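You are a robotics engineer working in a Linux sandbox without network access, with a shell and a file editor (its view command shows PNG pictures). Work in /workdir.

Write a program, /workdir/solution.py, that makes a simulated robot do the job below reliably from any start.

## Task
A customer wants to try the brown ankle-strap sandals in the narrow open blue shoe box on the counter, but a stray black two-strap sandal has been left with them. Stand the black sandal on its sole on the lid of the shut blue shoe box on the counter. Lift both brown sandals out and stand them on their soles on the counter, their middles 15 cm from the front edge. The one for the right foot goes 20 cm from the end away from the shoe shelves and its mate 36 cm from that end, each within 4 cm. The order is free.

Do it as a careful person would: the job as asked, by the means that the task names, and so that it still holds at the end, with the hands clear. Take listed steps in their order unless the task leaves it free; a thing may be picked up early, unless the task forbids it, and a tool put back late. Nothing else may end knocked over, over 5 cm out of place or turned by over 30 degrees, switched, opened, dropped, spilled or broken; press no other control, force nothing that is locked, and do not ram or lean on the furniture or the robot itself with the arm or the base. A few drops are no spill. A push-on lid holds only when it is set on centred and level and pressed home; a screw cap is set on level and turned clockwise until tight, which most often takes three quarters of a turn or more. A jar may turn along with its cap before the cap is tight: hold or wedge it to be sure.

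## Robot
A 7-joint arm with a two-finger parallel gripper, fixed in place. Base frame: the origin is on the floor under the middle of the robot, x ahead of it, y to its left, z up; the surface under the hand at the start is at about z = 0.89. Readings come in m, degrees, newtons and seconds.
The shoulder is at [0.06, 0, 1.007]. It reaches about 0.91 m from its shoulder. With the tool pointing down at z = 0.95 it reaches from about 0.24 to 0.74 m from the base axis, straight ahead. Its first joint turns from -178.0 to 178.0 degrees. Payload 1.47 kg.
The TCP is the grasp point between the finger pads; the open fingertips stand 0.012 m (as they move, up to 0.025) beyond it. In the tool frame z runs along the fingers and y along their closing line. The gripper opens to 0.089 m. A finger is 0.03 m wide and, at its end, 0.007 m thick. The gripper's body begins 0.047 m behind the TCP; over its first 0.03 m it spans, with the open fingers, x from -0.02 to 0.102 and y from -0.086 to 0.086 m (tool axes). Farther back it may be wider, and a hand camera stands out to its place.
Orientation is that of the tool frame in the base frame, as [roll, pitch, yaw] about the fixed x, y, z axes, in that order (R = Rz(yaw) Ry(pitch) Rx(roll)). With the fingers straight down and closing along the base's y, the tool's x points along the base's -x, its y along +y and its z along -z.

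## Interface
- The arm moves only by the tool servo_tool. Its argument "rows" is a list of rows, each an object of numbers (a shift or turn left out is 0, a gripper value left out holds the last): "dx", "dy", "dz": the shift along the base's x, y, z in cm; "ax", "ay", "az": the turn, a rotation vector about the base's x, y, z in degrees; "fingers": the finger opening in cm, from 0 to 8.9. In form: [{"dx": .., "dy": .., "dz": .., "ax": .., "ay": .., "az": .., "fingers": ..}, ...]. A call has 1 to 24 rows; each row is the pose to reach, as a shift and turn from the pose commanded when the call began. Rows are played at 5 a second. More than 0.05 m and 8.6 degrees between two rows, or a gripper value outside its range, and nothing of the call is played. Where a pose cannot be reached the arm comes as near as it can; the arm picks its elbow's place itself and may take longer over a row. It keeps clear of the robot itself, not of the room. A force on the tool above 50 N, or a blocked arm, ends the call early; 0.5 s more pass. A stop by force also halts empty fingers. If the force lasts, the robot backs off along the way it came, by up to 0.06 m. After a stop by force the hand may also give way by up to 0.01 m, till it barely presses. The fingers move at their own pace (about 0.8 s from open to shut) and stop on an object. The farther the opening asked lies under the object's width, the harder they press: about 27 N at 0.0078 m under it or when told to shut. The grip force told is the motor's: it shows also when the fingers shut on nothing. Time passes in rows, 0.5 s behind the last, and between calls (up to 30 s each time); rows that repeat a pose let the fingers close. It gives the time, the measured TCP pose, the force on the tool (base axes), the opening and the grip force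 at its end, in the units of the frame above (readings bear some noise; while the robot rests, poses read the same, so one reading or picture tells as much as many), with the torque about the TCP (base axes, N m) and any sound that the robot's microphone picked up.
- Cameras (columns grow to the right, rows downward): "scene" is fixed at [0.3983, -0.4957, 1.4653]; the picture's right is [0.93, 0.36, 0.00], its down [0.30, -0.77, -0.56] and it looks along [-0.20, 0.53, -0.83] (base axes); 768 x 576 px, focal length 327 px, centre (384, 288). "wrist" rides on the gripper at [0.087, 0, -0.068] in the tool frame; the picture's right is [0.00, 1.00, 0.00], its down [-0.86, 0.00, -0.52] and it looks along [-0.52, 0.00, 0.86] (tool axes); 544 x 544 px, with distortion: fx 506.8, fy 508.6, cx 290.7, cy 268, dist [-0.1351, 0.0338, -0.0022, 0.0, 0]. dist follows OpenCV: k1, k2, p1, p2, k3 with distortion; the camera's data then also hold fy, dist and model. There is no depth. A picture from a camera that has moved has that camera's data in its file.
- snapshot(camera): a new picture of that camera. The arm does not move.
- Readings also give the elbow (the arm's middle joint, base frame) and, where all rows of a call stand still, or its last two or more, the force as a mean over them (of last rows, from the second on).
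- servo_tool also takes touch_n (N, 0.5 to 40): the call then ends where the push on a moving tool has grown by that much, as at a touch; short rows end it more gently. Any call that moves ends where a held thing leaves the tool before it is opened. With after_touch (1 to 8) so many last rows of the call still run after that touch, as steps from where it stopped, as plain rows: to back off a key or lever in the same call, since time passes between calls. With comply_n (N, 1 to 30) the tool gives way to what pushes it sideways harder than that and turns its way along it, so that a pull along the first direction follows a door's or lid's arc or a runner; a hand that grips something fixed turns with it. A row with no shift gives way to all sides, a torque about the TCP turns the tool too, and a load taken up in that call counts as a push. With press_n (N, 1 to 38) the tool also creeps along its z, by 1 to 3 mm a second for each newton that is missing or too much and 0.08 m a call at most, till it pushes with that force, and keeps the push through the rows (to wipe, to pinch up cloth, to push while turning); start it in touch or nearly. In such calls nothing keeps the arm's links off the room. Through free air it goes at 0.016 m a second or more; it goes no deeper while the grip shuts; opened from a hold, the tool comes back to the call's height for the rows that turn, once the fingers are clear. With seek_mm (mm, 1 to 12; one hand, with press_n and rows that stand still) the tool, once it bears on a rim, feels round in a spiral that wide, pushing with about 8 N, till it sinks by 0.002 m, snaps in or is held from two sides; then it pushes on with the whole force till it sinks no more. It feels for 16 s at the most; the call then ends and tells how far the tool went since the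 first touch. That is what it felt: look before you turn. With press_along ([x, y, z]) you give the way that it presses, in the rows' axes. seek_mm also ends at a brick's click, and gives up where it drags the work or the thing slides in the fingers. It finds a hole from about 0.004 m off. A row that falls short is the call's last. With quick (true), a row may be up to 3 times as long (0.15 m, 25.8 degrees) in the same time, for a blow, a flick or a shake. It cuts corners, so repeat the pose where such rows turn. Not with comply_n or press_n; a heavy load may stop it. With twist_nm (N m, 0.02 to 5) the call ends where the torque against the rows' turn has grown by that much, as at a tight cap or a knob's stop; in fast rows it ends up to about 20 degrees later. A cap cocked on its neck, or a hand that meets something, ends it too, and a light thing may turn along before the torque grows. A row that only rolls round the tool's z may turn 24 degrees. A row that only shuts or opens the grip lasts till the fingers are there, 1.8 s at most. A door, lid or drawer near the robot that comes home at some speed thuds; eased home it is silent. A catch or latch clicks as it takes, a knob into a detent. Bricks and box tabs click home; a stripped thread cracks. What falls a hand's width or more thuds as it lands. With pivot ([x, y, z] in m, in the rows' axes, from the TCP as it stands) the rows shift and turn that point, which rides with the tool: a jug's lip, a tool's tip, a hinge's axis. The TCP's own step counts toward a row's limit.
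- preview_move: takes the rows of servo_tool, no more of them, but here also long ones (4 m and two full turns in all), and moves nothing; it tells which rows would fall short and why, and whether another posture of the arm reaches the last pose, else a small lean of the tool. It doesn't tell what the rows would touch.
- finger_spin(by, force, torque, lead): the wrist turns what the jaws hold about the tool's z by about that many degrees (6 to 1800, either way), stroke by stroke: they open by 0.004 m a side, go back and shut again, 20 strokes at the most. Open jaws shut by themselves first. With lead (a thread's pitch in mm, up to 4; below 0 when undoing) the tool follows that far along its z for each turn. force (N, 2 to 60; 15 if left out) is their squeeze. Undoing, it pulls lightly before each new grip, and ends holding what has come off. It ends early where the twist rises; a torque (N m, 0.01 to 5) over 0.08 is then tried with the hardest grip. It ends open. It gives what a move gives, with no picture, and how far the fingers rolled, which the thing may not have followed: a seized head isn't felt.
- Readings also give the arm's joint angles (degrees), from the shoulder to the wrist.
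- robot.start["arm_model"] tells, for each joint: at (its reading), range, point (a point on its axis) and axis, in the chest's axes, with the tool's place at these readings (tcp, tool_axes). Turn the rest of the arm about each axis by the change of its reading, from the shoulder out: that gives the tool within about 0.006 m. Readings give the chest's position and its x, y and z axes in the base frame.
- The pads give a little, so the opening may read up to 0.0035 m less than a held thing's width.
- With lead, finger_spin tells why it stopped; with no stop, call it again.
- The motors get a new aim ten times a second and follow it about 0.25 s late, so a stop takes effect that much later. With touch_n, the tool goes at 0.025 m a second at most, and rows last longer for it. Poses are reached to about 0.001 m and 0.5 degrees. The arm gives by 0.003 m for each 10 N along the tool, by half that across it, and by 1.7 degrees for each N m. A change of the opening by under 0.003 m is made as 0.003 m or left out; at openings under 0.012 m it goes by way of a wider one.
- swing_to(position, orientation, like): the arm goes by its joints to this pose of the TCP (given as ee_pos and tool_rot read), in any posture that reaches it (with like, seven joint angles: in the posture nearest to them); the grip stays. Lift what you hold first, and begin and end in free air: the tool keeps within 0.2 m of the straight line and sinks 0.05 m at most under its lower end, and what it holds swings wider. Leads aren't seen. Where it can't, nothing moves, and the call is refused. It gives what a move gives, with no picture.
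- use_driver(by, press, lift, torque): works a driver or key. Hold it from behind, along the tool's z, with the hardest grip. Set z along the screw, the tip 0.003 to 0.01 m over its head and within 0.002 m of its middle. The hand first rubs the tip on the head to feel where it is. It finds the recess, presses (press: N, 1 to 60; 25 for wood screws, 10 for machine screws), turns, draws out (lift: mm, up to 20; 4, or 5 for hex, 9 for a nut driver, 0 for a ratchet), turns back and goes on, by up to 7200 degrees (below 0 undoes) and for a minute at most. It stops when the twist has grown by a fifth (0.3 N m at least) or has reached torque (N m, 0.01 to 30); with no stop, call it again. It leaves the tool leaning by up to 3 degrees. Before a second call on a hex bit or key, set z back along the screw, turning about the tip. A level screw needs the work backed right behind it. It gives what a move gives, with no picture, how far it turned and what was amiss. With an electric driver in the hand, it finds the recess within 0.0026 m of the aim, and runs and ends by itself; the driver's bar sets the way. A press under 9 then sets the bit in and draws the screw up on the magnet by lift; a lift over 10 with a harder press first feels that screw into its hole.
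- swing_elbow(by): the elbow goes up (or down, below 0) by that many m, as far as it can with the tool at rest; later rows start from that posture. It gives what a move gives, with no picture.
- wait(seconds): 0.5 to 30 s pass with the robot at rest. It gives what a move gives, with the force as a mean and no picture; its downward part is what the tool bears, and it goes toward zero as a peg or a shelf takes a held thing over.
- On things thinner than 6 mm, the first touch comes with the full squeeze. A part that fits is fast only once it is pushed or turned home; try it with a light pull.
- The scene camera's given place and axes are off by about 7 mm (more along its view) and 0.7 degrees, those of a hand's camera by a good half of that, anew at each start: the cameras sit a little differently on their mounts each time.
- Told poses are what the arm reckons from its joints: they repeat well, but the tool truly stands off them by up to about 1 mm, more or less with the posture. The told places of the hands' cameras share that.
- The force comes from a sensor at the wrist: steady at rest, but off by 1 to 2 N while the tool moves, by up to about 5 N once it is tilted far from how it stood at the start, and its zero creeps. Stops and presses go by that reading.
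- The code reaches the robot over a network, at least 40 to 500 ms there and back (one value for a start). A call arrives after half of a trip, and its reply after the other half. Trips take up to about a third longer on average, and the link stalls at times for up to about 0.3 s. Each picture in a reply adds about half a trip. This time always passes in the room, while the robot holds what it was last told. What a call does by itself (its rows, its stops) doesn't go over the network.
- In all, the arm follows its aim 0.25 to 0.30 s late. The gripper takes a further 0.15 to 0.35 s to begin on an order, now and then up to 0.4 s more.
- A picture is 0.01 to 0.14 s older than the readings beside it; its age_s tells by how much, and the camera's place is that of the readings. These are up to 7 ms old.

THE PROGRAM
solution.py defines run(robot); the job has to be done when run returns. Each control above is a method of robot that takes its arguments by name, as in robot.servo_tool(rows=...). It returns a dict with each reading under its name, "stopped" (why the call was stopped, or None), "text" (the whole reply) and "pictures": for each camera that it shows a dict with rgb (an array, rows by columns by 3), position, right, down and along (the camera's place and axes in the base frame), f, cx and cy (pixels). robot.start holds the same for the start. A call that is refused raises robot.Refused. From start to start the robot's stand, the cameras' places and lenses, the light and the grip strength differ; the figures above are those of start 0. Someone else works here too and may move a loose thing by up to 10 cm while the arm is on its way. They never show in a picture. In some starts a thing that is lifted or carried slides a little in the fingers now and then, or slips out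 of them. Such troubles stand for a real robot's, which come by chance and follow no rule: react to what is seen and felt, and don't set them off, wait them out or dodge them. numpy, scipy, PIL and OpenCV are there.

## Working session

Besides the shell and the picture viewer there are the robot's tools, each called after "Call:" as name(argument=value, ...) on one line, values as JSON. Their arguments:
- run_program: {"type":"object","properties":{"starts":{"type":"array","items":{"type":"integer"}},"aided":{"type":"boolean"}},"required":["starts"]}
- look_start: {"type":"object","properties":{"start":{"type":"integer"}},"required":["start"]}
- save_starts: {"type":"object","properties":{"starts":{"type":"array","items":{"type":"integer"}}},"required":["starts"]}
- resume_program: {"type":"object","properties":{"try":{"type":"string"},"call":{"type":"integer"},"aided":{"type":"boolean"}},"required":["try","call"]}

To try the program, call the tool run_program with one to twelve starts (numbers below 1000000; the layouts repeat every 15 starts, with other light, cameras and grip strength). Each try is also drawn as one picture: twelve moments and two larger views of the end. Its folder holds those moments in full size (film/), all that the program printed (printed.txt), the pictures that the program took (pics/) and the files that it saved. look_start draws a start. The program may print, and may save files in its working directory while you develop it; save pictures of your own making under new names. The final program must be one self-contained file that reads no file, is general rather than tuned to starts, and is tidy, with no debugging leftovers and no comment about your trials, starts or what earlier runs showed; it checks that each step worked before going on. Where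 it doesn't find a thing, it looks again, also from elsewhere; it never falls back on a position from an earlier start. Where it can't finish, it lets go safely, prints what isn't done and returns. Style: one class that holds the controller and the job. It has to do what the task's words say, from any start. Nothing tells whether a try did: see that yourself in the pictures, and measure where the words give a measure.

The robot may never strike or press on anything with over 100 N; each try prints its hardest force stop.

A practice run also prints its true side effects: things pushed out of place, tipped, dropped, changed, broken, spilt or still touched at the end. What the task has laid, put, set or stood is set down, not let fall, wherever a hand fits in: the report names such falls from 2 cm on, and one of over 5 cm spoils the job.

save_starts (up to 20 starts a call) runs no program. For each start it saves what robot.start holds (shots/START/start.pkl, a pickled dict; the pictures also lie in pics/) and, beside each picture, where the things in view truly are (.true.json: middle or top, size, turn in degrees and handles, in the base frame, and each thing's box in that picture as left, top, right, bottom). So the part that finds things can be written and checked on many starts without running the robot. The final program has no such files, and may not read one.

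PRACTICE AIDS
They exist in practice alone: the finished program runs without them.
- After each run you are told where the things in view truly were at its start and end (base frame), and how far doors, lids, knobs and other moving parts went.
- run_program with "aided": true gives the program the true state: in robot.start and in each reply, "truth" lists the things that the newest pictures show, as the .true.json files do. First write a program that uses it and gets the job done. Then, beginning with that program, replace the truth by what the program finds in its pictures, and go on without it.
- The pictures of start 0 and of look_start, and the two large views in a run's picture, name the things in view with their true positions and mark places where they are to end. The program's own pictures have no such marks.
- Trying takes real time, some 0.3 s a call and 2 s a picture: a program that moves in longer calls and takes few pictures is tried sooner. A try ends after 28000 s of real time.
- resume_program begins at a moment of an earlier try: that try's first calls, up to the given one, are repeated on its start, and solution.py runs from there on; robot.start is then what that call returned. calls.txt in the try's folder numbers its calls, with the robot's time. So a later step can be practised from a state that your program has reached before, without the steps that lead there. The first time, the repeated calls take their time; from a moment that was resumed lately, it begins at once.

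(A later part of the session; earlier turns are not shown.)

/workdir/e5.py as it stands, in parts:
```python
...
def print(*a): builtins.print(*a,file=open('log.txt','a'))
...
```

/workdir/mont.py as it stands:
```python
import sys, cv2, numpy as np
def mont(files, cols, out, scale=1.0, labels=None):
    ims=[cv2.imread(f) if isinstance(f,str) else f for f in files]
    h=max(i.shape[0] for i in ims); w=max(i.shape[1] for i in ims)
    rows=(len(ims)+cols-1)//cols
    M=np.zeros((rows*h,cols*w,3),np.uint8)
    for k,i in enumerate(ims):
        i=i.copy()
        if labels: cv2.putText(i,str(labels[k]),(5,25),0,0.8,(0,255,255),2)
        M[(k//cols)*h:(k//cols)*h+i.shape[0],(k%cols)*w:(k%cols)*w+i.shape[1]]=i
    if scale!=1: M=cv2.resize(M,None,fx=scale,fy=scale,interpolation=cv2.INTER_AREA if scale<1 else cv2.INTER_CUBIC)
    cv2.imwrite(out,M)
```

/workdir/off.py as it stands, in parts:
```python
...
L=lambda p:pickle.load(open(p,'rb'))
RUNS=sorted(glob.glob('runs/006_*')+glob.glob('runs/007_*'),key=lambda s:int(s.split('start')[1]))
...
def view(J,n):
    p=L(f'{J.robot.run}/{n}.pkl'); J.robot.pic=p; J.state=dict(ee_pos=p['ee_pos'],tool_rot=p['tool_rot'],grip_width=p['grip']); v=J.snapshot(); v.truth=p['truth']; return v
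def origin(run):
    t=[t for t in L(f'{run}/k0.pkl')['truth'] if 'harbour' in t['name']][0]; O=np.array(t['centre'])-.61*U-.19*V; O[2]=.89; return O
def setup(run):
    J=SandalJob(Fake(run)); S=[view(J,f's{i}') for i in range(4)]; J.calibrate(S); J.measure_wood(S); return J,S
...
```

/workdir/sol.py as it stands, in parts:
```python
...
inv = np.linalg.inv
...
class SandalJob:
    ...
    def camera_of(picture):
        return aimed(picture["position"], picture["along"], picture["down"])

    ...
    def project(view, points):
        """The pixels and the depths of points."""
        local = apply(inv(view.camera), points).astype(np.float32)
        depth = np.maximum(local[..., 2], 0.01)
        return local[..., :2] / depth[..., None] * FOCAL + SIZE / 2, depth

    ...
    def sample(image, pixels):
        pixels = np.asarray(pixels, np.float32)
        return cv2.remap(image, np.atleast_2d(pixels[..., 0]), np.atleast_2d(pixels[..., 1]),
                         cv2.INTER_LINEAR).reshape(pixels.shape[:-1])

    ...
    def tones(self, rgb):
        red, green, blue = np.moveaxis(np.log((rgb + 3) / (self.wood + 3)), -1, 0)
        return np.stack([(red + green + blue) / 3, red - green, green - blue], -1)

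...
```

Call:
run_program(starts=[17,18,19,20,21,22], aided=true)

```text
start 17: the program ran to its end; ended at 39 s after 28 calls; force stops 0; side effects: none; picture: runs/010_start17/film.png
truly, at the start (base frame, m): black two-strap sandal middle [0.58, -0.283, 1.016], turned -135.0 degrees; 168 by 300 mm shoe box lid middle [0.75, -0.113, 0.974], turned -135.0 degrees; walnut ankle-strap sandal middle [0.551, -0.313, 0.931], turned 135.0 degrees; walnut ankle-strap sandal middle [0.61, -0.254, 0.931], turned 135.0 degrees; old sale sticker middle [0.649, -0.06, 0.988], turned -125.0 degrees; harbour sandal box middle [0.58, -0.283, 0.94], turned -135.0 degrees
truly, at the end (base frame, m): black two-strap sandal middle [0.58, -0.283, 1.016], turned -135.0 degrees; 168 by 300 mm shoe box lid middle [0.75, -0.113, 0.974], turned -135.0 degrees; walnut ankle-strap sandal middle [0.551, -0.313, 0.931], turned 135.0 degrees; walnut ankle-strap sandal middle [0.61, -0.254, 0.931], turned 135.0 degrees
The counter's end and the two shoe boxes were not all found.
Not done: the black sandal on the lid of the shut box
Not done: the right brown sandal on the counter
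Not done: the left brown sandal on the counter

start 18: the program ran to its end; ended at 188 s after 113 calls; force stops 0; side effects: none; picture: runs/010_start18/film.png
truly, at the start (base frame, m): black two-strap sandal middle [0.474, -0.248, 1.016], turned -135.0 degrees; 168 by 300 mm shoe box lid middle [0.643, -0.078, 0.974], turned -135.0 degrees; walnut ankle-strap sandal middle [0.445, -0.277, 0.931], turned 135.0 degrees; stock counter top [0.898, -0.106, 0.89], turned -135.0 degrees; walnut ankle-strap sandal middle [0.504, -0.219, 0.931], turned 135.0 degrees; harbour sandal box middle [0.474, -0.247, 0.94], turned -135.0 degrees; foam applicator middle [0.484, -0.435, 0.903]; crepe suede brush middle [0.421, -0.499, 0.905], turned -51.0 degrees; old sale sticker middle [0.543, -0.025, 0.988], turned -125.0 degrees
truly, at the end (base frame, m): black two-strap sandal middle [0.64, -0.078, 1.014], turned -44.0 degrees; 168 by 300 mm shoe box lid middle [0.643, -0.078, 0.974], turned -135.0 degrees; walnut ankle-strap sandal middle [0.269, -0.385, 0.916], turned 135.0 degrees; stock counter top [0.898, -0.106, 0.89], turned -135.0 degrees; walnut ankle-strap sandal middle [0.152, -0.515, 0.916], turned 134.0 degrees; crepe suede brush middle [0.421, -0.499, 0.905], turned -51.0 degrees; new hold card middle [0.364, -0.59, 0.89], turned -131.0 degrees; foam applicator middle [0.484, -0.435, 0.903]; harbour sandal box middle [0.475, -0.248, 0.94], turned -135.0 degrees; dust cloth middle [0.219, -0.707, 0.893], its own corners [[0.211, -0.622, 0.891], [0.206, -0.625, 0.893], [0.209, -0.627, 0.894], [0.215, -0.626, 0.896]], 27% lying open; top care unit drawer middle [0.305, -0.475, 0.761], slid to 0.0 (shut 0.0, open 0.465); VOID stamp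 middle [0.552, -0.552, 0.929], turned -130.0 degrees
truly, parts that move: print key slides from 0 (shut) to 3 (open) mm: -0 at the start, -0 to -0 on the way, -0 at the end; top care unit drawer slides from 0 (shut) to 465 (open) mm: 0 at the start, 0 to 0 on the way, 0 at the end; clear key slides from 0 (shut) to 3 (open) mm: -0 at the start, -0 to -0 on the way, -0 at the end; markdown dial turns from -45 (shut) to 45 (open) degrees: -45 at the start, -45 to -45 on the way, -45 at the end; printer lid turns from 0 (shut) to 100 (open) degrees: -0 at the start, -0 to -0 on the way, -0 at the end; second care unit drawer slides from 0 (shut) to 465 (open) mm: 0 at the start, 0 to 0 on the way, 0 at the end
Done: the black sandal on the lid of the shut box
Done: the right brown sandal on the counter
Done: the left brown sandal on the counter

start 19: the program ran to its end; ended at 201 s after 139 calls; force stops 0; side effects: none; picture: runs/010_start19/film.png
truly, at the start (base frame, m): black two-strap sandal middle [0.51, -0.283, 1.016], turned -135.0 degrees; 168 by 300 mm shoe box lid middle [0.679, -0.113, 0.974], turned -135.0 degrees; walnut ankle-strap sandal middle [0.48, -0.313, 0.931], turned 135.0 degrees; stock counter top [0.933, -0.141, 0.89], turned -135.0 degrees; walnut ankle-strap sandal middle [0.539, -0.254, 0.931], turned 135.0 degrees; old sale sticker middle [0.578, -0.06, 0.988], turned -125.0 degrees; harbour sandal box middle [0.509, -0.283, 0.94], turned -135.0 degrees; fern sandal box middle [0.679, -0.113, 0.938], turned -135.0 degrees; foam applicator middle [0.52, -0.47, 0.903]
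truly, at the end (base frame, m): black two-strap sandal middle [0.682, -0.11, 1.014], turned 141.0 degrees; 168 by 300 mm shoe box lid middle [0.679, -0.113, 0.974], turned -135.0 degrees; walnut ankle-strap sandal middle [0.305, -0.421, 0.916], turned 135.0 degrees; stock counter top [0.933, -0.141, 0.89], turned -135.0 degrees; walnut ankle-strap sandal middle [0.192, -0.545, 0.916], turned 135.0 degrees; crepe suede brush middle [0.456, -0.534, 0.905], turned -51.0 degrees; new hold card middle [0.4, -0.626, 0.89], turned -131.0 degrees; foam applicator middle [0.52, -0.47, 0.903]; harbour sandal box middle [0.512, -0.284, 0.94], turned -135.0 degrees; dust cloth middle [0.255, -0.742, 0.893], its own corners [[0.247, -0.657, 0.891], [0.242, -0.66, 0.893], [0.244, -0.663, 0.894], [0.25, -0.662, 0.896]], 27% lying open; VOID stamp middle [0.587, -0.587, 0.929], turned -130.0 degrees; parcel scale tare button middle [0.362, -0.821, 0.954], slid to -0.0 (shut 0.0, open 0.002)
truly, parts that move: top care unit drawer slides from 0 (shut) to 465 (open) mm: 0 at the start, 0 to 0 on the way, 0 at the end; printer power switch turns from -12 (shut) to 12 (open) degrees: 12 at the start, 12 to 12 on the way, 12 at the end; print key slides from 0 (shut) to 3 (open) mm: -0 at the start, -0 to -0 on the way, -0 at the end; clear key slides from 0 (shut) to 3 (open) mm: -0 at the start, -0 to -0 on the way, -0 at the end; markdown dial turns from -45 (shut) to 45 (open) degrees: -45 at the start, -45 to -45 on the way, -45 at the end; scanner trigger slides from 0 (shut) to 5 (open) mm: -0 at the start, -0 to -0 on the way, -0 at the end; parcel scale tare button slides from 0 (shut) to 2 (open) mm: -0 at the start, -0 to -0 on the way, -0 at the end
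Done: the black sandal on the lid of the shut box
Done: the right brown sandal on the counter
Done: the left brown sandal on the counter

start 20: the program ran to its end; ended at 235 s after 161 calls; force stops 0; side effects: none; picture: runs/010_start20/film.png
truly, at the start (base frame, m): black two-strap sandal middle [0.58, -0.283, 1.016], turned -135.0 degrees; 168 by 300 mm shoe box lid middle [0.75, -0.113, 0.974], turned -135.0 degrees; walnut ankle-strap sandal middle [0.551, -0.313, 0.931], turned 135.0 degrees; stock counter top [1.004, -0.141, 0.89], turned -135.0 degrees; walnut ankle-strap sandal middle [0.61, -0.254, 0.931], turned 135.0 degrees
truly, at the end (base frame, m): black two-strap sandal middle [0.754, -0.111, 1.014], turned 136.0 degrees; 168 by 300 mm shoe box lid middle [0.75, -0.113, 0.974], turned -135.0 degrees; walnut ankle-strap sandal middle [0.377, -0.417, 0.916], turned 137.0 degrees; stock counter top [1.004, -0.141, 0.89], turned -135.0 degrees; walnut ankle-strap sandal middle [0.263, -0.546, 0.916], turned 135.0 degrees; crepe suede brush middle [0.527, -0.534, 0.905], turned -51.0 degrees; new hold card middle [0.47, -0.626, 0.89], turned -131.0 degrees; foam applicator middle [0.591, -0.47, 0.903]; harbour sandal box middle [0.583, -0.286, 0.94], turned -135.0 degrees; dust cloth middle [0.325, -0.742, 0.893], its own corners [[0.317, -0.657, 0.891], [0.313, -0.66, 0.893], [0.315, -0.663, 0.894], [0.321, -0.662, 0.896]], 27% lying open; VOID stamp middle [0.658, -0.587, 0.929], turned -130.0 degrees; parcel scale tare button middle [0.433, -0.821, 0.954], slid to -0.0 (shut 0.0, open 0.002)
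truly, parts that move: top care unit drawer slides from 0 (shut) to 465 (open) mm: 0 at the start, 0 to 0 on the way, 0 at the end; printer power switch turns from -12 (shut) to 12 (open) degrees: 12 at the start, 12 to 12 on the way, 12 at the end; print key slides from 0 (shut) to 3 (open) mm: -0 at the start, -0 to -0 on the way, -0 at the end; clear key slides from 0 (shut) to 3 (open) mm: -0 at the start, -0 to -0 on the way, -0 at the end; markdown dial turns from -45 (shut) to 45 (open) degrees: -45 at the start, -45 to -45 on the way, -45 at the end; parcel scale tare button slides from 0 (shut) to 2 (open) mm: -0 at the start, -0 to -0 on the way, -0 at the end
Done: the black sandal on the lid of the shut box
Done: the right brown sandal on the counter
Done: the left brown sandal on the counter

start 21: the program ran to its end; ended at 182 s after 116 calls; force stops 0; side effects: none; picture: runs/010_start21/film.png
truly, at the start (base frame, m): black two-strap sandal middle [0.474, -0.247, 1.016], turned -135.0 degrees; 168 by 300 mm shoe box lid middle [0.643, -0.078, 0.974], turned -135.0 degrees; walnut ankle-strap sandal middle [0.445, -0.277, 0.931], turned 135.0 degrees; stock counter top [0.898, -0.106, 0.89], turned -135.0 degrees; walnut ankle-strap sandal middle [0.504, -0.219, 0.931], turned 135.0 degrees; old sale sticker middle [0.543, -0.025, 0.988], turned -125.0 degrees; harbour sandal box middle [0.474, -0.247, 0.94], turned -135.0 degrees; fern sandal box middle [0.643, -0.078, 0.938], turned -135.0 degrees; foam applicator middle [0.484, -0.435, 0.903]
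truly, at the end (base frame, m): black two-strap sandal middle [0.643, -0.078, 1.014], turned 136.0 degrees; 168 by 300 mm shoe box lid middle [0.643, -0.078, 0.974], turned -135.0 degrees; walnut ankle-strap sandal middle [0.273, -0.388, 0.916], turned 135.0 degrees; stock counter top [0.898, -0.106, 0.89], turned -135.0 degrees; walnut ankle-strap sandal middle [0.156, -0.51, 0.916], turned 134.0 degrees; crepe suede brush middle [0.421, -0.498, 0.905], turned -51.0 degrees; new hold card middle [0.364, -0.59, 0.89], turned -131.0 degrees; foam applicator middle [0.484, -0.435, 0.903]; harbour sandal box middle [0.474, -0.248, 0.94], turned -135.0 degrees; dust cloth middle [0.219, -0.707, 0.893], its own corners [[0.211, -0.622, 0.891], [0.207, -0.625, 0.893], [0.209, -0.627, 0.894], [0.215, -0.626, 0.896]], 27% lying open; VOID stamp middle [0.552, -0.551, 0.929], turned -130.0 degrees; parcel scale tare button middle [0.326, -0.786, 0.954], slid to -0.0 (shut 0.0, open 0.002)
truly, parts that move: top care unit drawer slides from 0 (shut) to 465 (open) mm: 0 at the start, 0 to 0 on the way, 0 at the end; printer power switch turns from -12 (shut) to 12 (open) degrees: 12 at the start, 12 to 12 on the way, 12 at the end; print key slides from 0 (shut) to 3 (open) mm: -0 at the start, -0 to -0 on the way, -0 at the end; markdown dial turns from -45 (shut) to 45 (open) degrees: -45 at the start, -45 to -45 on the way, -45 at the end; clear key slides from 0 (shut) to 3 (open) mm: -0 at the start, -0 to -0 on the way, -0 at the end; parcel scale tare button slides from 0 (shut) to 2 (open) mm: -0 at the start, -0 to -0 on the way, -0 at the end
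Done: the black sandal on the lid of the shut box
Done: the right brown sandal on the counter
Done: the left brown sandal on the counter

start 22: the program ran to its end; ended at 188 s after 113 calls; force stops 0; side effects: none; picture: runs/010_start22/film.png
truly, at the start (base frame, m): black two-strap sandal middle [0.51, -0.283, 1.016], turned -135.0 degrees; 168 by 300 mm shoe box lid middle [0.679, -0.113, 0.974], turned -135.0 degrees; walnut ankle-strap sandal middle [0.48, -0.313, 0.931], turned 135.0 degrees; walnut ankle-strap sandal middle [0.539, -0.254, 0.931], turned 135.0 degrees; harbour sandal box middle [0.509, -0.283, 0.94], turned -135.0 degrees
truly, at the end (base frame, m): black two-strap sandal middle [0.68, -0.112, 1.014], turned 137.0 degrees; 168 by 300 mm shoe box lid middle [0.679, -0.113, 0.974], turned -135.0 degrees; walnut ankle-strap sandal middle [0.305, -0.419, 0.916], turned 135.0 degrees; walnut ankle-strap sandal middle [0.189, -0.551, 0.916], turned 136.0 degrees; crepe suede brush middle [0.456, -0.534, 0.905], turned -51.0 degrees; new hold card middle [0.4, -0.626, 0.89], turned -131.0 degrees; foam applicator middle [0.52, -0.47, 0.903]; harbour sandal box middle [0.51, -0.283, 0.94], turned -135.0 degrees; dust cloth middle [0.255, -0.742, 0.893], its own corners [[0.247, -0.657, 0.891], [0.242, -0.66, 0.893], [0.244, -0.663, 0.894], [0.25, -0.662, 0.896]], 27% lying open
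truly, parts that move: top care unit drawer slides from 0 (shut) to 465 (open) mm: 0 at the start, 0 to 0 on the way, 0 at the end; scanner trigger slides from 0 (shut) to 5 (open) mm: -0 at the start, -0 to -0 on the way, -0 at the end
Done: the black sandal on the lid of the shut box
Done: the right brown sandal on the counter
Done: the left brown sandal on the counter
```

```bash
cd /workdir; cat runs/010_start17/log.txt | cut -c1-200; ls runs/010_start17 runs/010_start17/pics; for s in 19 20; do echo == $s; grep -v "rec \|LOCATE\|no view" runs/010_start$s/log.txt | cut -c1-190; done
```

```text
counter False 6 False False wood [134.  113.5  87.4] mount [-0.4  0.4  2.4]
  SWING FAILED [ -79.6  448.9 1304.1] [ 99.2 -26.6   7.5 106.9  -2.2  54.7   7.9]
  no view (array([-0.1,  0.6,  0.9]), array([-0. ,  0.2, -1. ]), 0.54)
  SWING FAILED [-293.4  349.  1304.1] [124.  -22.    9.8 103.3   0.5  53.4   4.5]
  no view (array([-0.4,  0.5,  0.9]), array([-0.2,  0.2, -1. ]), 0.54)
counter False 8 False False wood [134.  113.5  87.4] mount [-0.4  0.4  2.4]
  SWING FAILED [  39.3  454.2 1304.1] [ 85.7 -29.2   6.6 108.9  -2.8  55.5   8.5]
  no view (array([0.1, 0.6, 0.9]), array([ 0. ,  0.2, -1. ]), 0.54)
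  SWING FAILED [ 261.1  373.7 1304.1] [ 57.  -34.6   4.8 112.5  -2.7  57.2   7.6]
  no view (array([0.3, 0.5, 0.9]), array([ 0.1,  0.2, -1. ]), 0.54)
counter False 12 False False wood [134.  113.5  87.4] mount [-0.4  0.4  2.4]
END t 38.2 real 32 cpu 3 pics 12
runs/010_start17:
calls.txt
film
film.png
log.txt
pics
printed.txt
solution.py

runs/010_start17/pics:
000_scene.json
000_scene.png
000_wrist.json
000_wrist.png
002_wrist.json
002_wrist.png
005_wrist.json
005_wrist.png
007_wrist.json
007_wrist.png
010_wrist.json
010_wrist.png
012_wrist.json
012_wrist.png
015_wrist.json
015_wrist.png
017_wrist.json
017_wrist.png
020_wrist.json
020_wrist.png
027_wrist.json
027_wrist.png
029_wrist.json
029_wrist.png
032_wrist.json
032_wrist.png
034_wrist.json
034_wrist.png
== 19
counter True 6 [ -55.5 -580.3] -45.0 wood [149.7 120.5  86.8] mount [-1.7  1.8 -0.6]
  plan 48 cost 0.00 w60 z [  0.   0. -10.] x [-10.   0.   0.] rest [852.7 190.8 124. ] y135 t0  h [143, 143, 141] 0.2s
  there True q 0.58 0.68 ratio 0.82 [4.6 1.2]
  there True q 0.65 0.70 ratio 0.95 [2.8 5.1]
  fingers 0 0.0608 21.6 [-1.9, 1.3, 3.6]
  watch w60.8 q 0.49 0.67 SLID [3.5 8.1] old  [ 0.8  0.5  1.9 -0.2 -0.2] new [609.9 188.1 149.5] y-137 t8 ERR [ 1.2 -1.5  0.5 -2.3  6.7]
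  plan 1 cost 0.00 w60 z [-1.3 -0.3 -9.9] x [-9.9 -0.3  1.3] rest [852.7 190.8 124. ] y135 t0  h [156, 151, 143] 0.0s
  watch w59.6 q 0.46 0.63 SLID [3.4 3.5] old  [ 0.7  4.   1.  -4.6 -6.9] new [854.  188.3 149.5] y138 t2 ERR [ 2.   1.5  1.5 -1.7 -5. ]
  lid True 0.93 69
  stop stopped in row 7: the force on the tool changed by as much as was asked; the commanded pos short [20.5  0.5] F [0.2, 0.3, 0.5] []
  watch w59.2 q 0.48 0.65 SLID [4.5 6.4] old  [ 1.4 -0.3  3.  -2.6  1. ] new [854.2 187.  128.9] y139 t8 ERR [ 1.5 -1.9  1.9 -1.8  7.2]
  plan 6 cost 0.12 w33 z [ 0.9  9.5 -3.1] x [0.3 3.1 9.5] rest [195.5 150.   32.7] y135 t10  h [209, 214, 131, 96, 73] 0.1s
  there True q 0.70 0.85 ratio 0.79 [5.4 4.3]
  there True q 0.71 0.79 ratio 0.85 [3.8 2.3]
  fingers 0 0.032 23.0 [-0.5, -0.5, 0.3]
  watch w32.0 q 0.72 0.78 SLID [5.2 6.5] old  [ 1.5 -0.7  2.6  0.2  5.6] new [650.6 192.3 163.8] y134 t83 ERR [-0.5 -0.1  0.8 -1.  -0.9]
  plan 1 cost 0.12 w33 z [ 0.9  9.1 -4.1] x [0.1 4.1 9.1] rest [200. 150.  26.] y135 t0  h [213, 216, 131, 100, 72] 0.1s
  watch w32.0 q 0.82 0.84  [0.8 2.6] old  [ 0.2 -0.2  0.4  0.2 -1.5] new [200.7 149.8  49.8] y136 t2 ERR [ 0.8 -0.2 -0.2  1.1  0. ]
  stop stopped in row 8: the force on the tool changed by as much as was asked; the commanded pos short [13.8  0.6] F [1.0, 0.1, 0.9] []
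  watch w32.0 q 0.84 0.86  [2.6 2.9] old  [ 0.5 -0.4 -0.5  0.2  0.6] new [201.7 149.9  27.8] y137 t3 ERR [ 1.7 -0.2  1.8  1.5  3.2]
  fingers 0.065 0.0644 0.1 [0.9, -0.6, 0.5]
  plan 8 cost 0.11 w33 z [ 0.9 -9.5 -3.1] x [ 0.3 -3.1  9.5] rest [368.9 144.   38.5] y135 t20  h [209, 195, 113] 0.1s
  there True q 0.80 0.87 ratio 0.88 [5.7 3. ]
  there True q 0.73 0.79 ratio 0.90 [4.3 2.1]
  fingers 0 0.032 22.4 [0.7, -0.1, 0.8]
  watch w32.0 q 0.59 0.71 SLID [2.5 1.5] old  [ 1.  -1.3  1.4 -1.   1.4] new [571.2 192.7 166.2] y135 t88 ERR [2.1 0.3 1.2 0.4 0.9]
  plan 1 cost 0.11 w33 z [ 1.  -9.4 -3.1] x [ 0.1 -3.1  9.5] rest [368.9 144.   38.5] y135 t20  h [210, 200, 113, 104] 0.1s
  watch w32.0 q 0.79 0.82  [1.  2.3] old  [-1.3  0.9  2.5 -0.1  2.2] new [367.2 145.7  83. ] y135 t18 ERR [-1.8  2.1  3.  -0.2  0. ]
  stop stopped in row 11: the force on the tool changed by as much as was asked; the commanded po short [33.8  0.2] F [-0.9, 0.1, -2.0] []
  watch w31.6 q 0.75 0.83 SLID [6.2 8. ] old  [-3.5  0.2  0.3 -0.1 10.9] new [370.2 145.   40.1] y135 t12 ERR [-1.6  1.4  4.1 -0.2  2.9]
  fingers 0.065 0.0644 0.0 [-1.0, 0.0, -0.4]
END t 201.0 real 211 cpu 35 pics 61
== 20
counter True 6 [  18.2 -581.5] -44.50000000000002 wood [157.9 131.9  92. ] mount [-2.4 -5.3 -1.6]
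  plan 29 cost 0.02 w60 z [-1.7  0.  -9.8] x [-9.8  0.   1.7] rest [850.7 195.5 124. ] y135 t0  h [143, 143, 141] 0.3s
  there True q 0.72 0.79 ratio 0.87 [4.  4.7]
  there True q 0.69 0.79 ratio 0.86 [1.8 1.3]
  fingers 0 0.0604 22.1 [0.6, -1.8, 2.1]
  watch w60.0 q 0.52 0.72 SLID [3.  4.7] old  [ 0.5  0.1  1.9 -0.2  0.9] new [608.8 194.6 149.7] y-135 t4 ERR [ 0.8  1.7  0.7 -0.1  4.4]
  NO PLAN 1
  LET GO
  stop stopped in row 7: the force on the tool changed by as much as was asked; the commanded pos short [120.4   0.4] F [-0.8, 0.2, 0.1] []
  plan 38 cost 0.02 w60 z [-1.7  0.  -9.8] x [-9.8  0.   1.7] rest [850.3 193.4 124. ] y135 t0  h [144, 144, 141] 0.4s
  there True q 0.70 0.78 ratio 0.87 [4.  0.8]
  there True q 0.66 0.81 ratio 0.81 [2.1 2.9]
  fingers 0 0.06 26.7 [-0.4, 0.5, 2.3]
  watch w60.0 q 0.46 0.74 SLID [ 5.8 11.9] old  [-0.8 -1.1  4.9 -0.5  2.7] new [606.8 193.7 147.6] y-132 t13 ERR [ 0.1  0.8  1.6 -0.1 12.9]
  NO PLAN 1
  LET GO
  stop stopped in row 6: the force on the tool changed by as much as was asked; the commanded pos short [122.2   0.1] F [0.0, 0.0, -1.4] []
  plan 36 cost 0.01 w60 z [-1.7  0.  -9.8] x [-9.8  0.   1.7] rest [850.4 193.4 124. ] y135 t0  h [144, 143, 141] 0.4s
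  there True q 0.69 0.75 ratio 0.88 [7.1 6. ]
  there True q 0.63 0.78 ratio 0.78 [3.6 3. ]
  fingers 0 0.0596 26.3 [-1.2, 0.5, 4.2]
  watch w59.6 q 0.45 0.71 SLID [5.6 3.8] old  [ 0.5 -1.3  6.1 -0.4  2.2] new [608.  196.3 146.4] y-132 t5 ERR [-0.   0.6  1.4 -0.5  4.9]
  plan 1 cost 0.01 w60 z [-2.4 -0.  -9.7] x [-9.7  0.   2.4] rest [850.4 193.4 124. ] y135 t0  h [154, 150, 146] 0.1s
  watch w59.6 q 0.59 0.68 SLID [4.6 6.4] old  [-0.3  0.3  1.2  0.1 -4.7] new [849.6 191.4 148.7] y136 t6 ERR [-1.  -1.5  1.7  1.4  1.1]
  lid True 0.91 87
  stop stopped in row 7: the force on the tool changed by as much as was asked; the commanded pos short [17.8  0.3] F [-0.1, 0.2, 0.3] []
  watch w59.6 q 0.52 0.74 SLID [10.8  3.9] old  [-1.6 -2.7  2.2  0.5  4.4] new [851.6 188.7 116.8] y135 t3 ERR [ 1.  -5.6 -8.2 -0.7  0.9]
  plan 8 cost 0.11 w33 z [ 0.9  9.5 -3.1] x [0.3 3.1 9.5] rest [195.5 150.   32.7] y136 t10  h [209, 215, 131, 95, 73] 0.1s
  there True q 0.70 0.87 ratio 0.81 [3.6 2.5]
  there True q 0.79 0.82 ratio 0.94 [1.7 1. ]
  fingers 0 0.032 24.2 [-0.3, -0.2, 0.1]
  watch w31.6 q 0.75 0.81 SLID [5.1 4.7] old  [ 2.4 -0.8  1.4 -0.1  1.2] new [646.3 195.5 168.1] y133 t85 ERR [-2.1  0.1  3.1 -3.2 -2.1]
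  plan 1 cost 0.11 w33 z [ 1.3  9.3 -3.5] x [-0.2  3.6  9.3] rest [197.7 150.   29.5] y136 t5  h [209, 213, 132, 97, 75] 0.1s
  watch w31.6 q 0.80 0.83  [1.3 1.5] old  [ 3.4 -0.   3.9  0.6 -1.5] new [198.9 151.3  55.6] y137 t5 ERR [ 4.1  0.9  4.6  1.6 -2.4]
  stop stopped in row 7: the force on the tool changed by as much as was asked; the commanded pos short [22.4  0.7] F [-0.1, -0.2, -1.1] []
  watch w32.0 q 0.78 0.84 SLID [2.2 2. ] old  [ 2.8 -0.7  1.9  0.5 -1.2] new [197.5 150.6  33.5] y136 t3 ERR [ 2.7  0.1  3.5  0.6 -2.7]
  fingers 0.065 0.0643 0.1 [0.1, 0.0, -0.3]
  plan 7 cost 0.11 w33 z [ 0.9 -9.5 -3.1] x [ 0.3 -3.1  9.5] rest [368.9 144.   38.5] y136 t20  h [210, 195, 113] 0.1s
  there True q 0.80 0.88 ratio 0.89 [7.3 3.2]
  there True q 0.74 0.79 ratio 0.93 [1.7 1.5]
  fingers 0 0.032 23.8 [0.4, 0.0, 0.1]
  watch w31.6 q 0.58 0.74 SLID [4.5 4. ] old  [ 3.3 -1.5  1.  -0.4 -0.4] new [569.3 196.6 168.3] y137 t89 ERR [4.5 0.5 3.3 1.8 1.3]
  plan 1 cost 0.11 w33 z [ 1.4 -9.5 -2.7] x [ 0.1 -2.8  9.6] rest [371.  144.   40.9] y136 t25  h [209, 199, 114, 108] 0.1s
  watch w31.6 q 0.75 0.81 SLID [4.3 3.8] old  [-3.5  1.4  4.9 -2.8  3.4] new [372.5 144.4  86.5] y136 t22 ERR [-1.2  1.6  7.5 -1.5  0. ]
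  stop stopped in row 11: the force on the tool changed by as much as was asked; the commanded po short [39.9  0.3] F [0.2, 0.4, -1.8] []
  watch w31.6 q 0.77 0.82  [3.4 3.8] old  [-2.2  1.3  6.1 -1.2  4.4] new [374.4 144.5  42.1] y138 t18 ERR [-0.7  1.7  5.1 -0.4  1. ]
  fingers 0.065 0.0652 0.2 [0.1, 0.2, -0.4]
END t 234.8 real 241 cpu 38 pics 66
```

```bash
cd /workdir; export OMP_NUM_THREADS=1 OPENBLAS_NUM_THREADS=1; cat runs/010_start17/calls.txt | tr '\n' ';'; python3 -c "
from mont import mont
import glob
f=sorted(glob.glob('runs/010_start17/pics/*.png')); mont(f,5,'v/a.jpg',0.65,[x[-13:] for x in f])"
```

```text
1 4.3 s swing_to;2 4.6 s snapshot;3 6.4 s swing_to;4 6.7 s snapshot;5 9.4 s swing_to;6 9.7 s snapshot;7 11.6 s swing_to;8 11.9 s snapshot;9 14.0 s swing_to;10 14.3 s snapshot;11 16.8 s swing_to;12 17.1 s snapshot;13 19.8 s swing_to;14 20.0 s snapshot;15 22.5 s swing_to;16 22.8 s snapshot;17 30.2 s swing_to;18 30.5 s snapshot;19 33.1 s swing_to;20 33.4 s snapshot;21 35.4 s swing_to;22 35.7 s snapshot;23 38.2 s swing_to;24 38.5 s snapshot;
```

View /workdir/v/a.jpg

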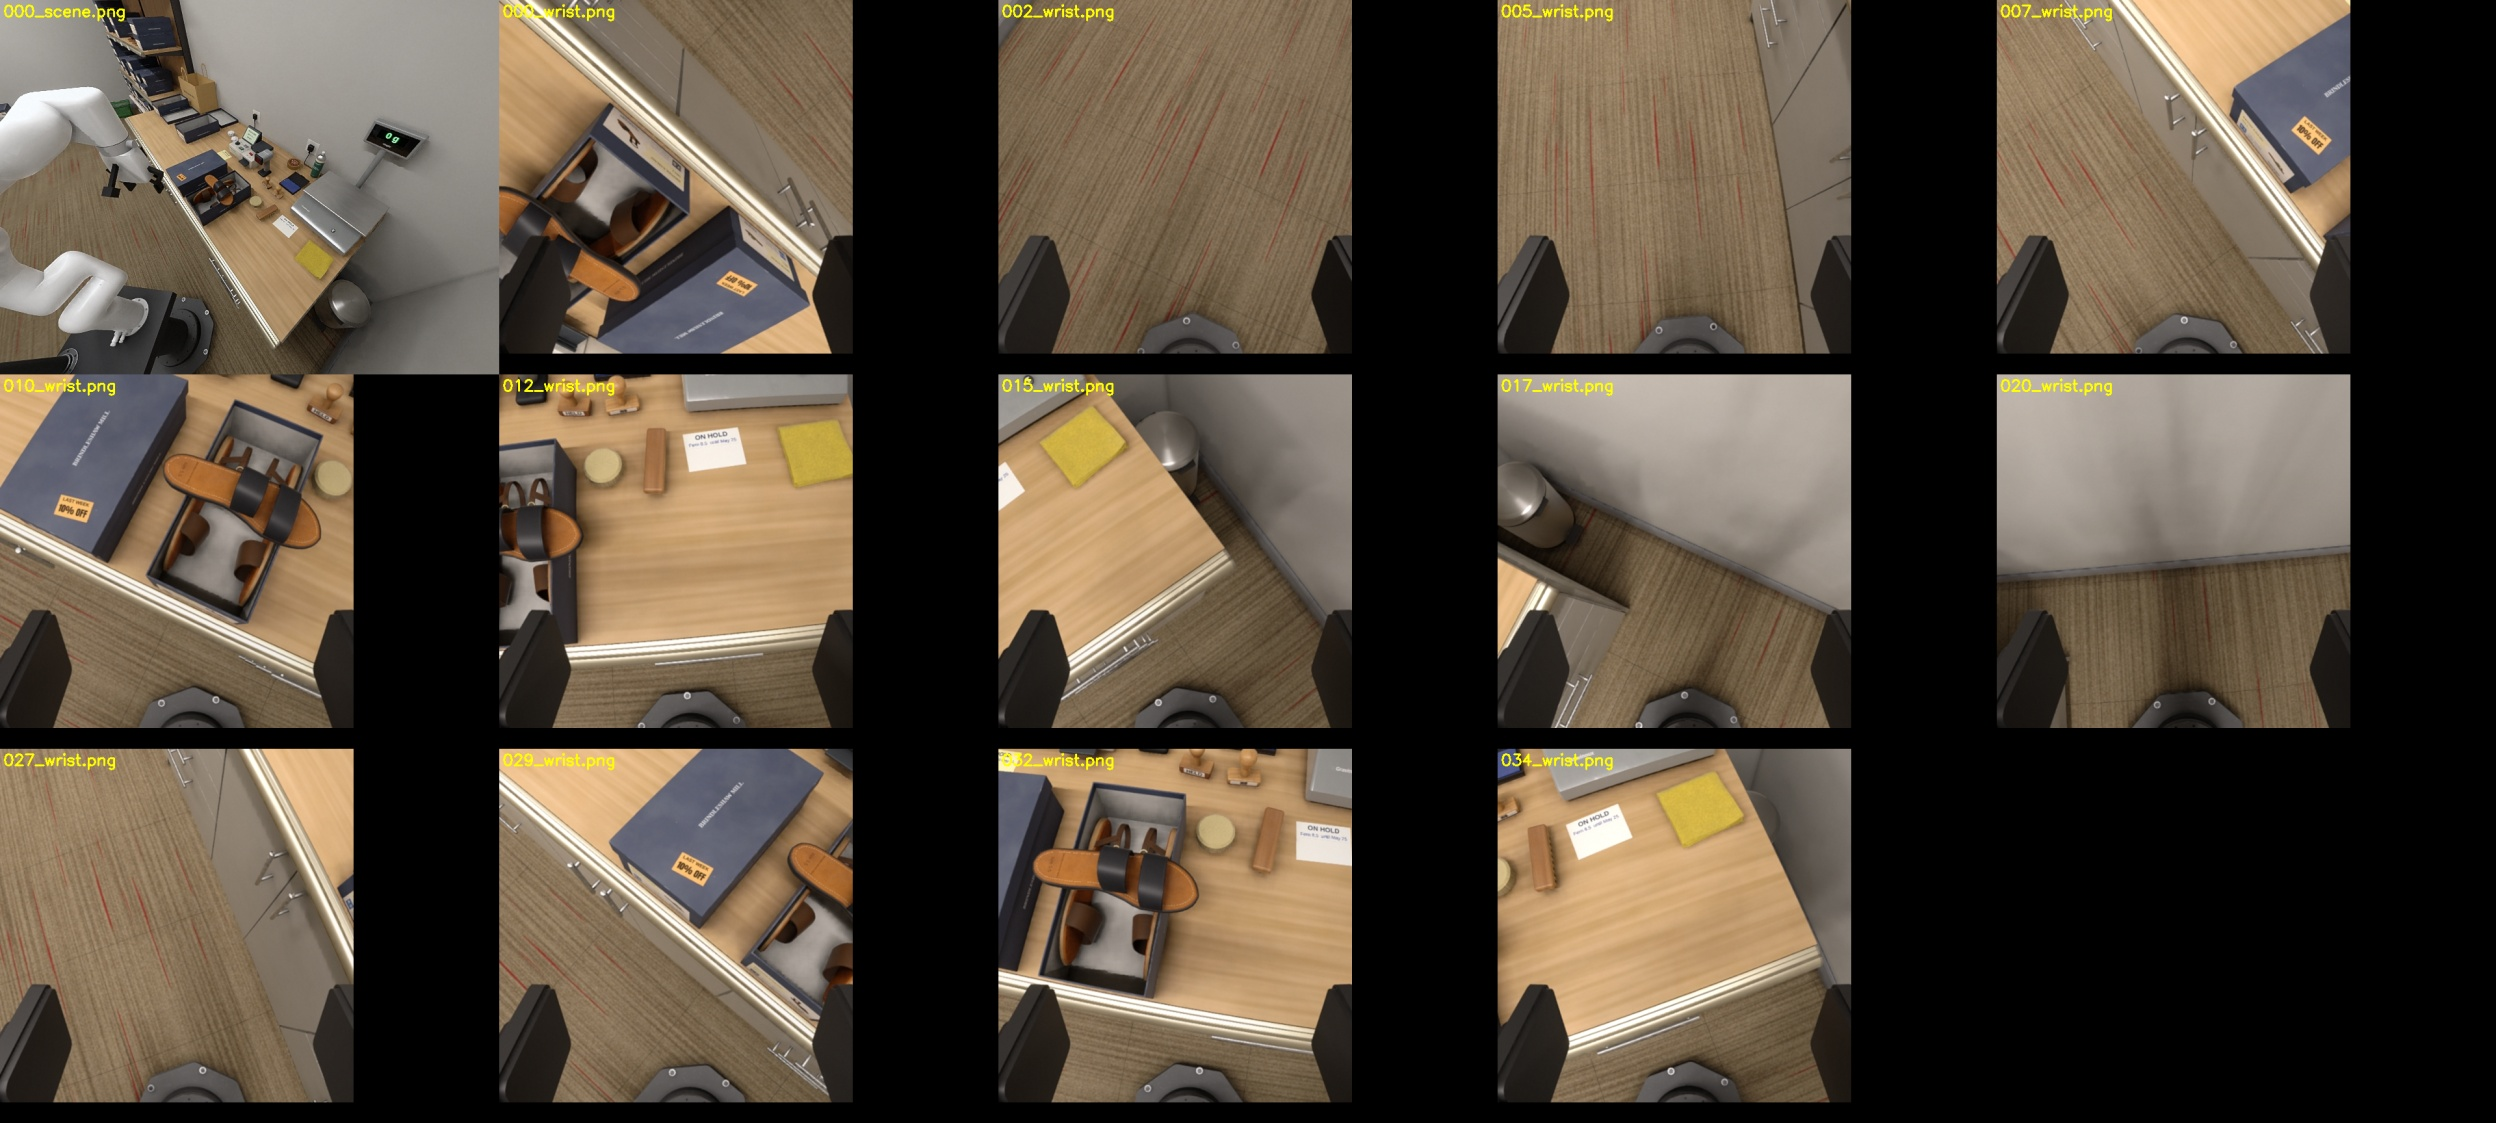

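```bash
cd /workdir; export OMP_NUM_THREADS=1 OPENBLAS_NUM_THREADS=1; cat > off2.py <<'EOF'
# offline access to the pictures of sol.py runs
from off import *
import json,re
class Fake2:
    def __init__(s): s.start=L('shots/0/start.pkl')
    def snapshot(s,camera): return {'pictures':{'wrist':s.pic}}
def pics(run): return sorted(glob.glob(run+'/pics/*_wrist.png'))[1:]
def view2(J,f,grip=.089):
    p=json.load(open(f[:-4]+'.json')); p['rgb']=cv2.imread(f)[...,::-1]; J.robot.pic=p
    T=J.camera_of(p)@inv(J.mount); J.state=dict(ee_pos=T[:3,3],tool_rot=Rotation.from_matrix(T[:3,:3]).as_euler('xyz',degrees=True),grip_width=grip); return J.snapshot()
def sweep2(run):
    J=SandalJob(Fake2()); return J,[view2(J,f) for f in pics(run)[:6]]
EOF
cat > t.py <<'EOF'
from off2 import *
np.set_printoptions(precision=2)
OS=np.array([(-0.0917,-0.544,.89),(-0.0557,-0.58,.89),(0.0143,-0.58,.89)])
for r in sorted(glob.glob('runs/008_*')+glob.glob('runs/010_*')):
    J,S=sweep2(r); O=OS[int(r.split('start')[1])%3]
    P=np.array([O+u*U+v*V for u in np.arange(.05,.48,.01) for v in np.arange(.06,.24,.01)]); c=[]
    for v in S:
        px=J.project(v,P)[0]; ok=J.sample(v.depth,px)>1; q=px[ok].astype(int); c.append(v.rgb[q[:,1],q[:,0]])
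    true=np.median(np.vstack(c),0); out=[]
    pixels = np.vstack([view.rgb[::4, ::4][view.depth[::4, ::4] > 0] for view in S]); warmth = pixels[:, 0] - pixels[:, 2]
    J.wood=true; t=J.tones(pixels); frac=np.mean((abs(t)<(.25,.03,.06)).all(1)); rank=np.mean(warmth<true[0]-true[2])
    for win in (None,(0.5, 0.05, 0.09),(.25,.03,.06)):
        low, high = np.percentile(warmth, (88, 95)); J.wood = np.median(pixels[(warmth >= low) & (warmth <= high)], 0)
        for _ in range(3 if win else 0): J.wood = np.median(pixels[(abs(J.tones(pixels)) < win).all(1)], 0)
        out.append(-J.tones(true))
    print(r[5:],true,'%.2f %.2f'%(frac,rank),*out)
for r in RUNS[::2]:
    J,S=setup(r); O=origin(r); P=np.array([O+u*U+v*V for u in np.arange(.05,.48,.01) for v in np.arange(.06,.24,.01)]); c=[]
    for v in S:
        px=J.project(v,P)[0]; ok=J.sample(v.depth,px)>1; q=px[ok].astype(int); c.append(v.rgb[q[:,1],q[:,0]])
    print(r,-J.tones(np.median(np.vstack(c),0)))
EOF
python3 t.py
```

```text
008_start0 [196.65 149.11  96.73] 0.20 0.85 [ 0.01 -0.    0.02] [-0.04  0.01  0.02] [-0.    0.    0.01]
008_start1 [176.19 145.18  99.43] 0.19 0.88 [0.02 0.   0.01] [-0.05  0.01  0.01] [ 0.01 -0.    0.  ]
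008_start2 [214.67 172.19 124.52] 0.16 0.86 [0.05 0.   0.  ] [-0.15  0.02  0.  ] [0.01 0.   0.  ]
010_start17 [196.11 157.91 112.55] 0.17 0.88 [ 0.03 -0.    0.  ] [-0.32 -0.05 -0.08] [0. 0. 0.]
010_start18 [175.3  135.16  92.81] 0.21 0.83 [0.07 0.   0.01] [0.   0.   0.01] [ 0.03 -0.   -0.  ]
010_start19 [154.66 124.76  90.66] 0.19 0.89 [0.01 0.   0.01] [-0.04  0.    0.01] [-0. -0.  0.]
010_start20 [169.5  143.1  101.49] 0.17 0.89 [0.01 0.   0.01] [-0.08  0.01  0.02] [-0.02  0.    0.01]
010_start21 [201.83 168.42 125.48] 0.21 0.83 [0.07 0.   0.02] [-0.02  0.01  0.01] [ 0.02 -0.    0.  ]
010_start22 [181.09 143.63  97.45] 0.18 0.87 [ 0.08 -0.    0.01] [-0.03  0.01  0.  ] [ 0.03 -0.   -0.  ]
runs/006_start1 [0. 0. 0.]
runs/006_start3 [-0.04  0.    0.01]
runs/006_start5 [-0.01  0.    0.01]
runs/007_start7 [-0.05  0.01  0.01]
runs/007_start9 [-0.    0.    0.01]
runs/007_start11 [-0.03  0.01  0.01]
runs/007_start13 [-0.05  0.    0.01]
runs/007_start15 [0. 0. 0.]
```

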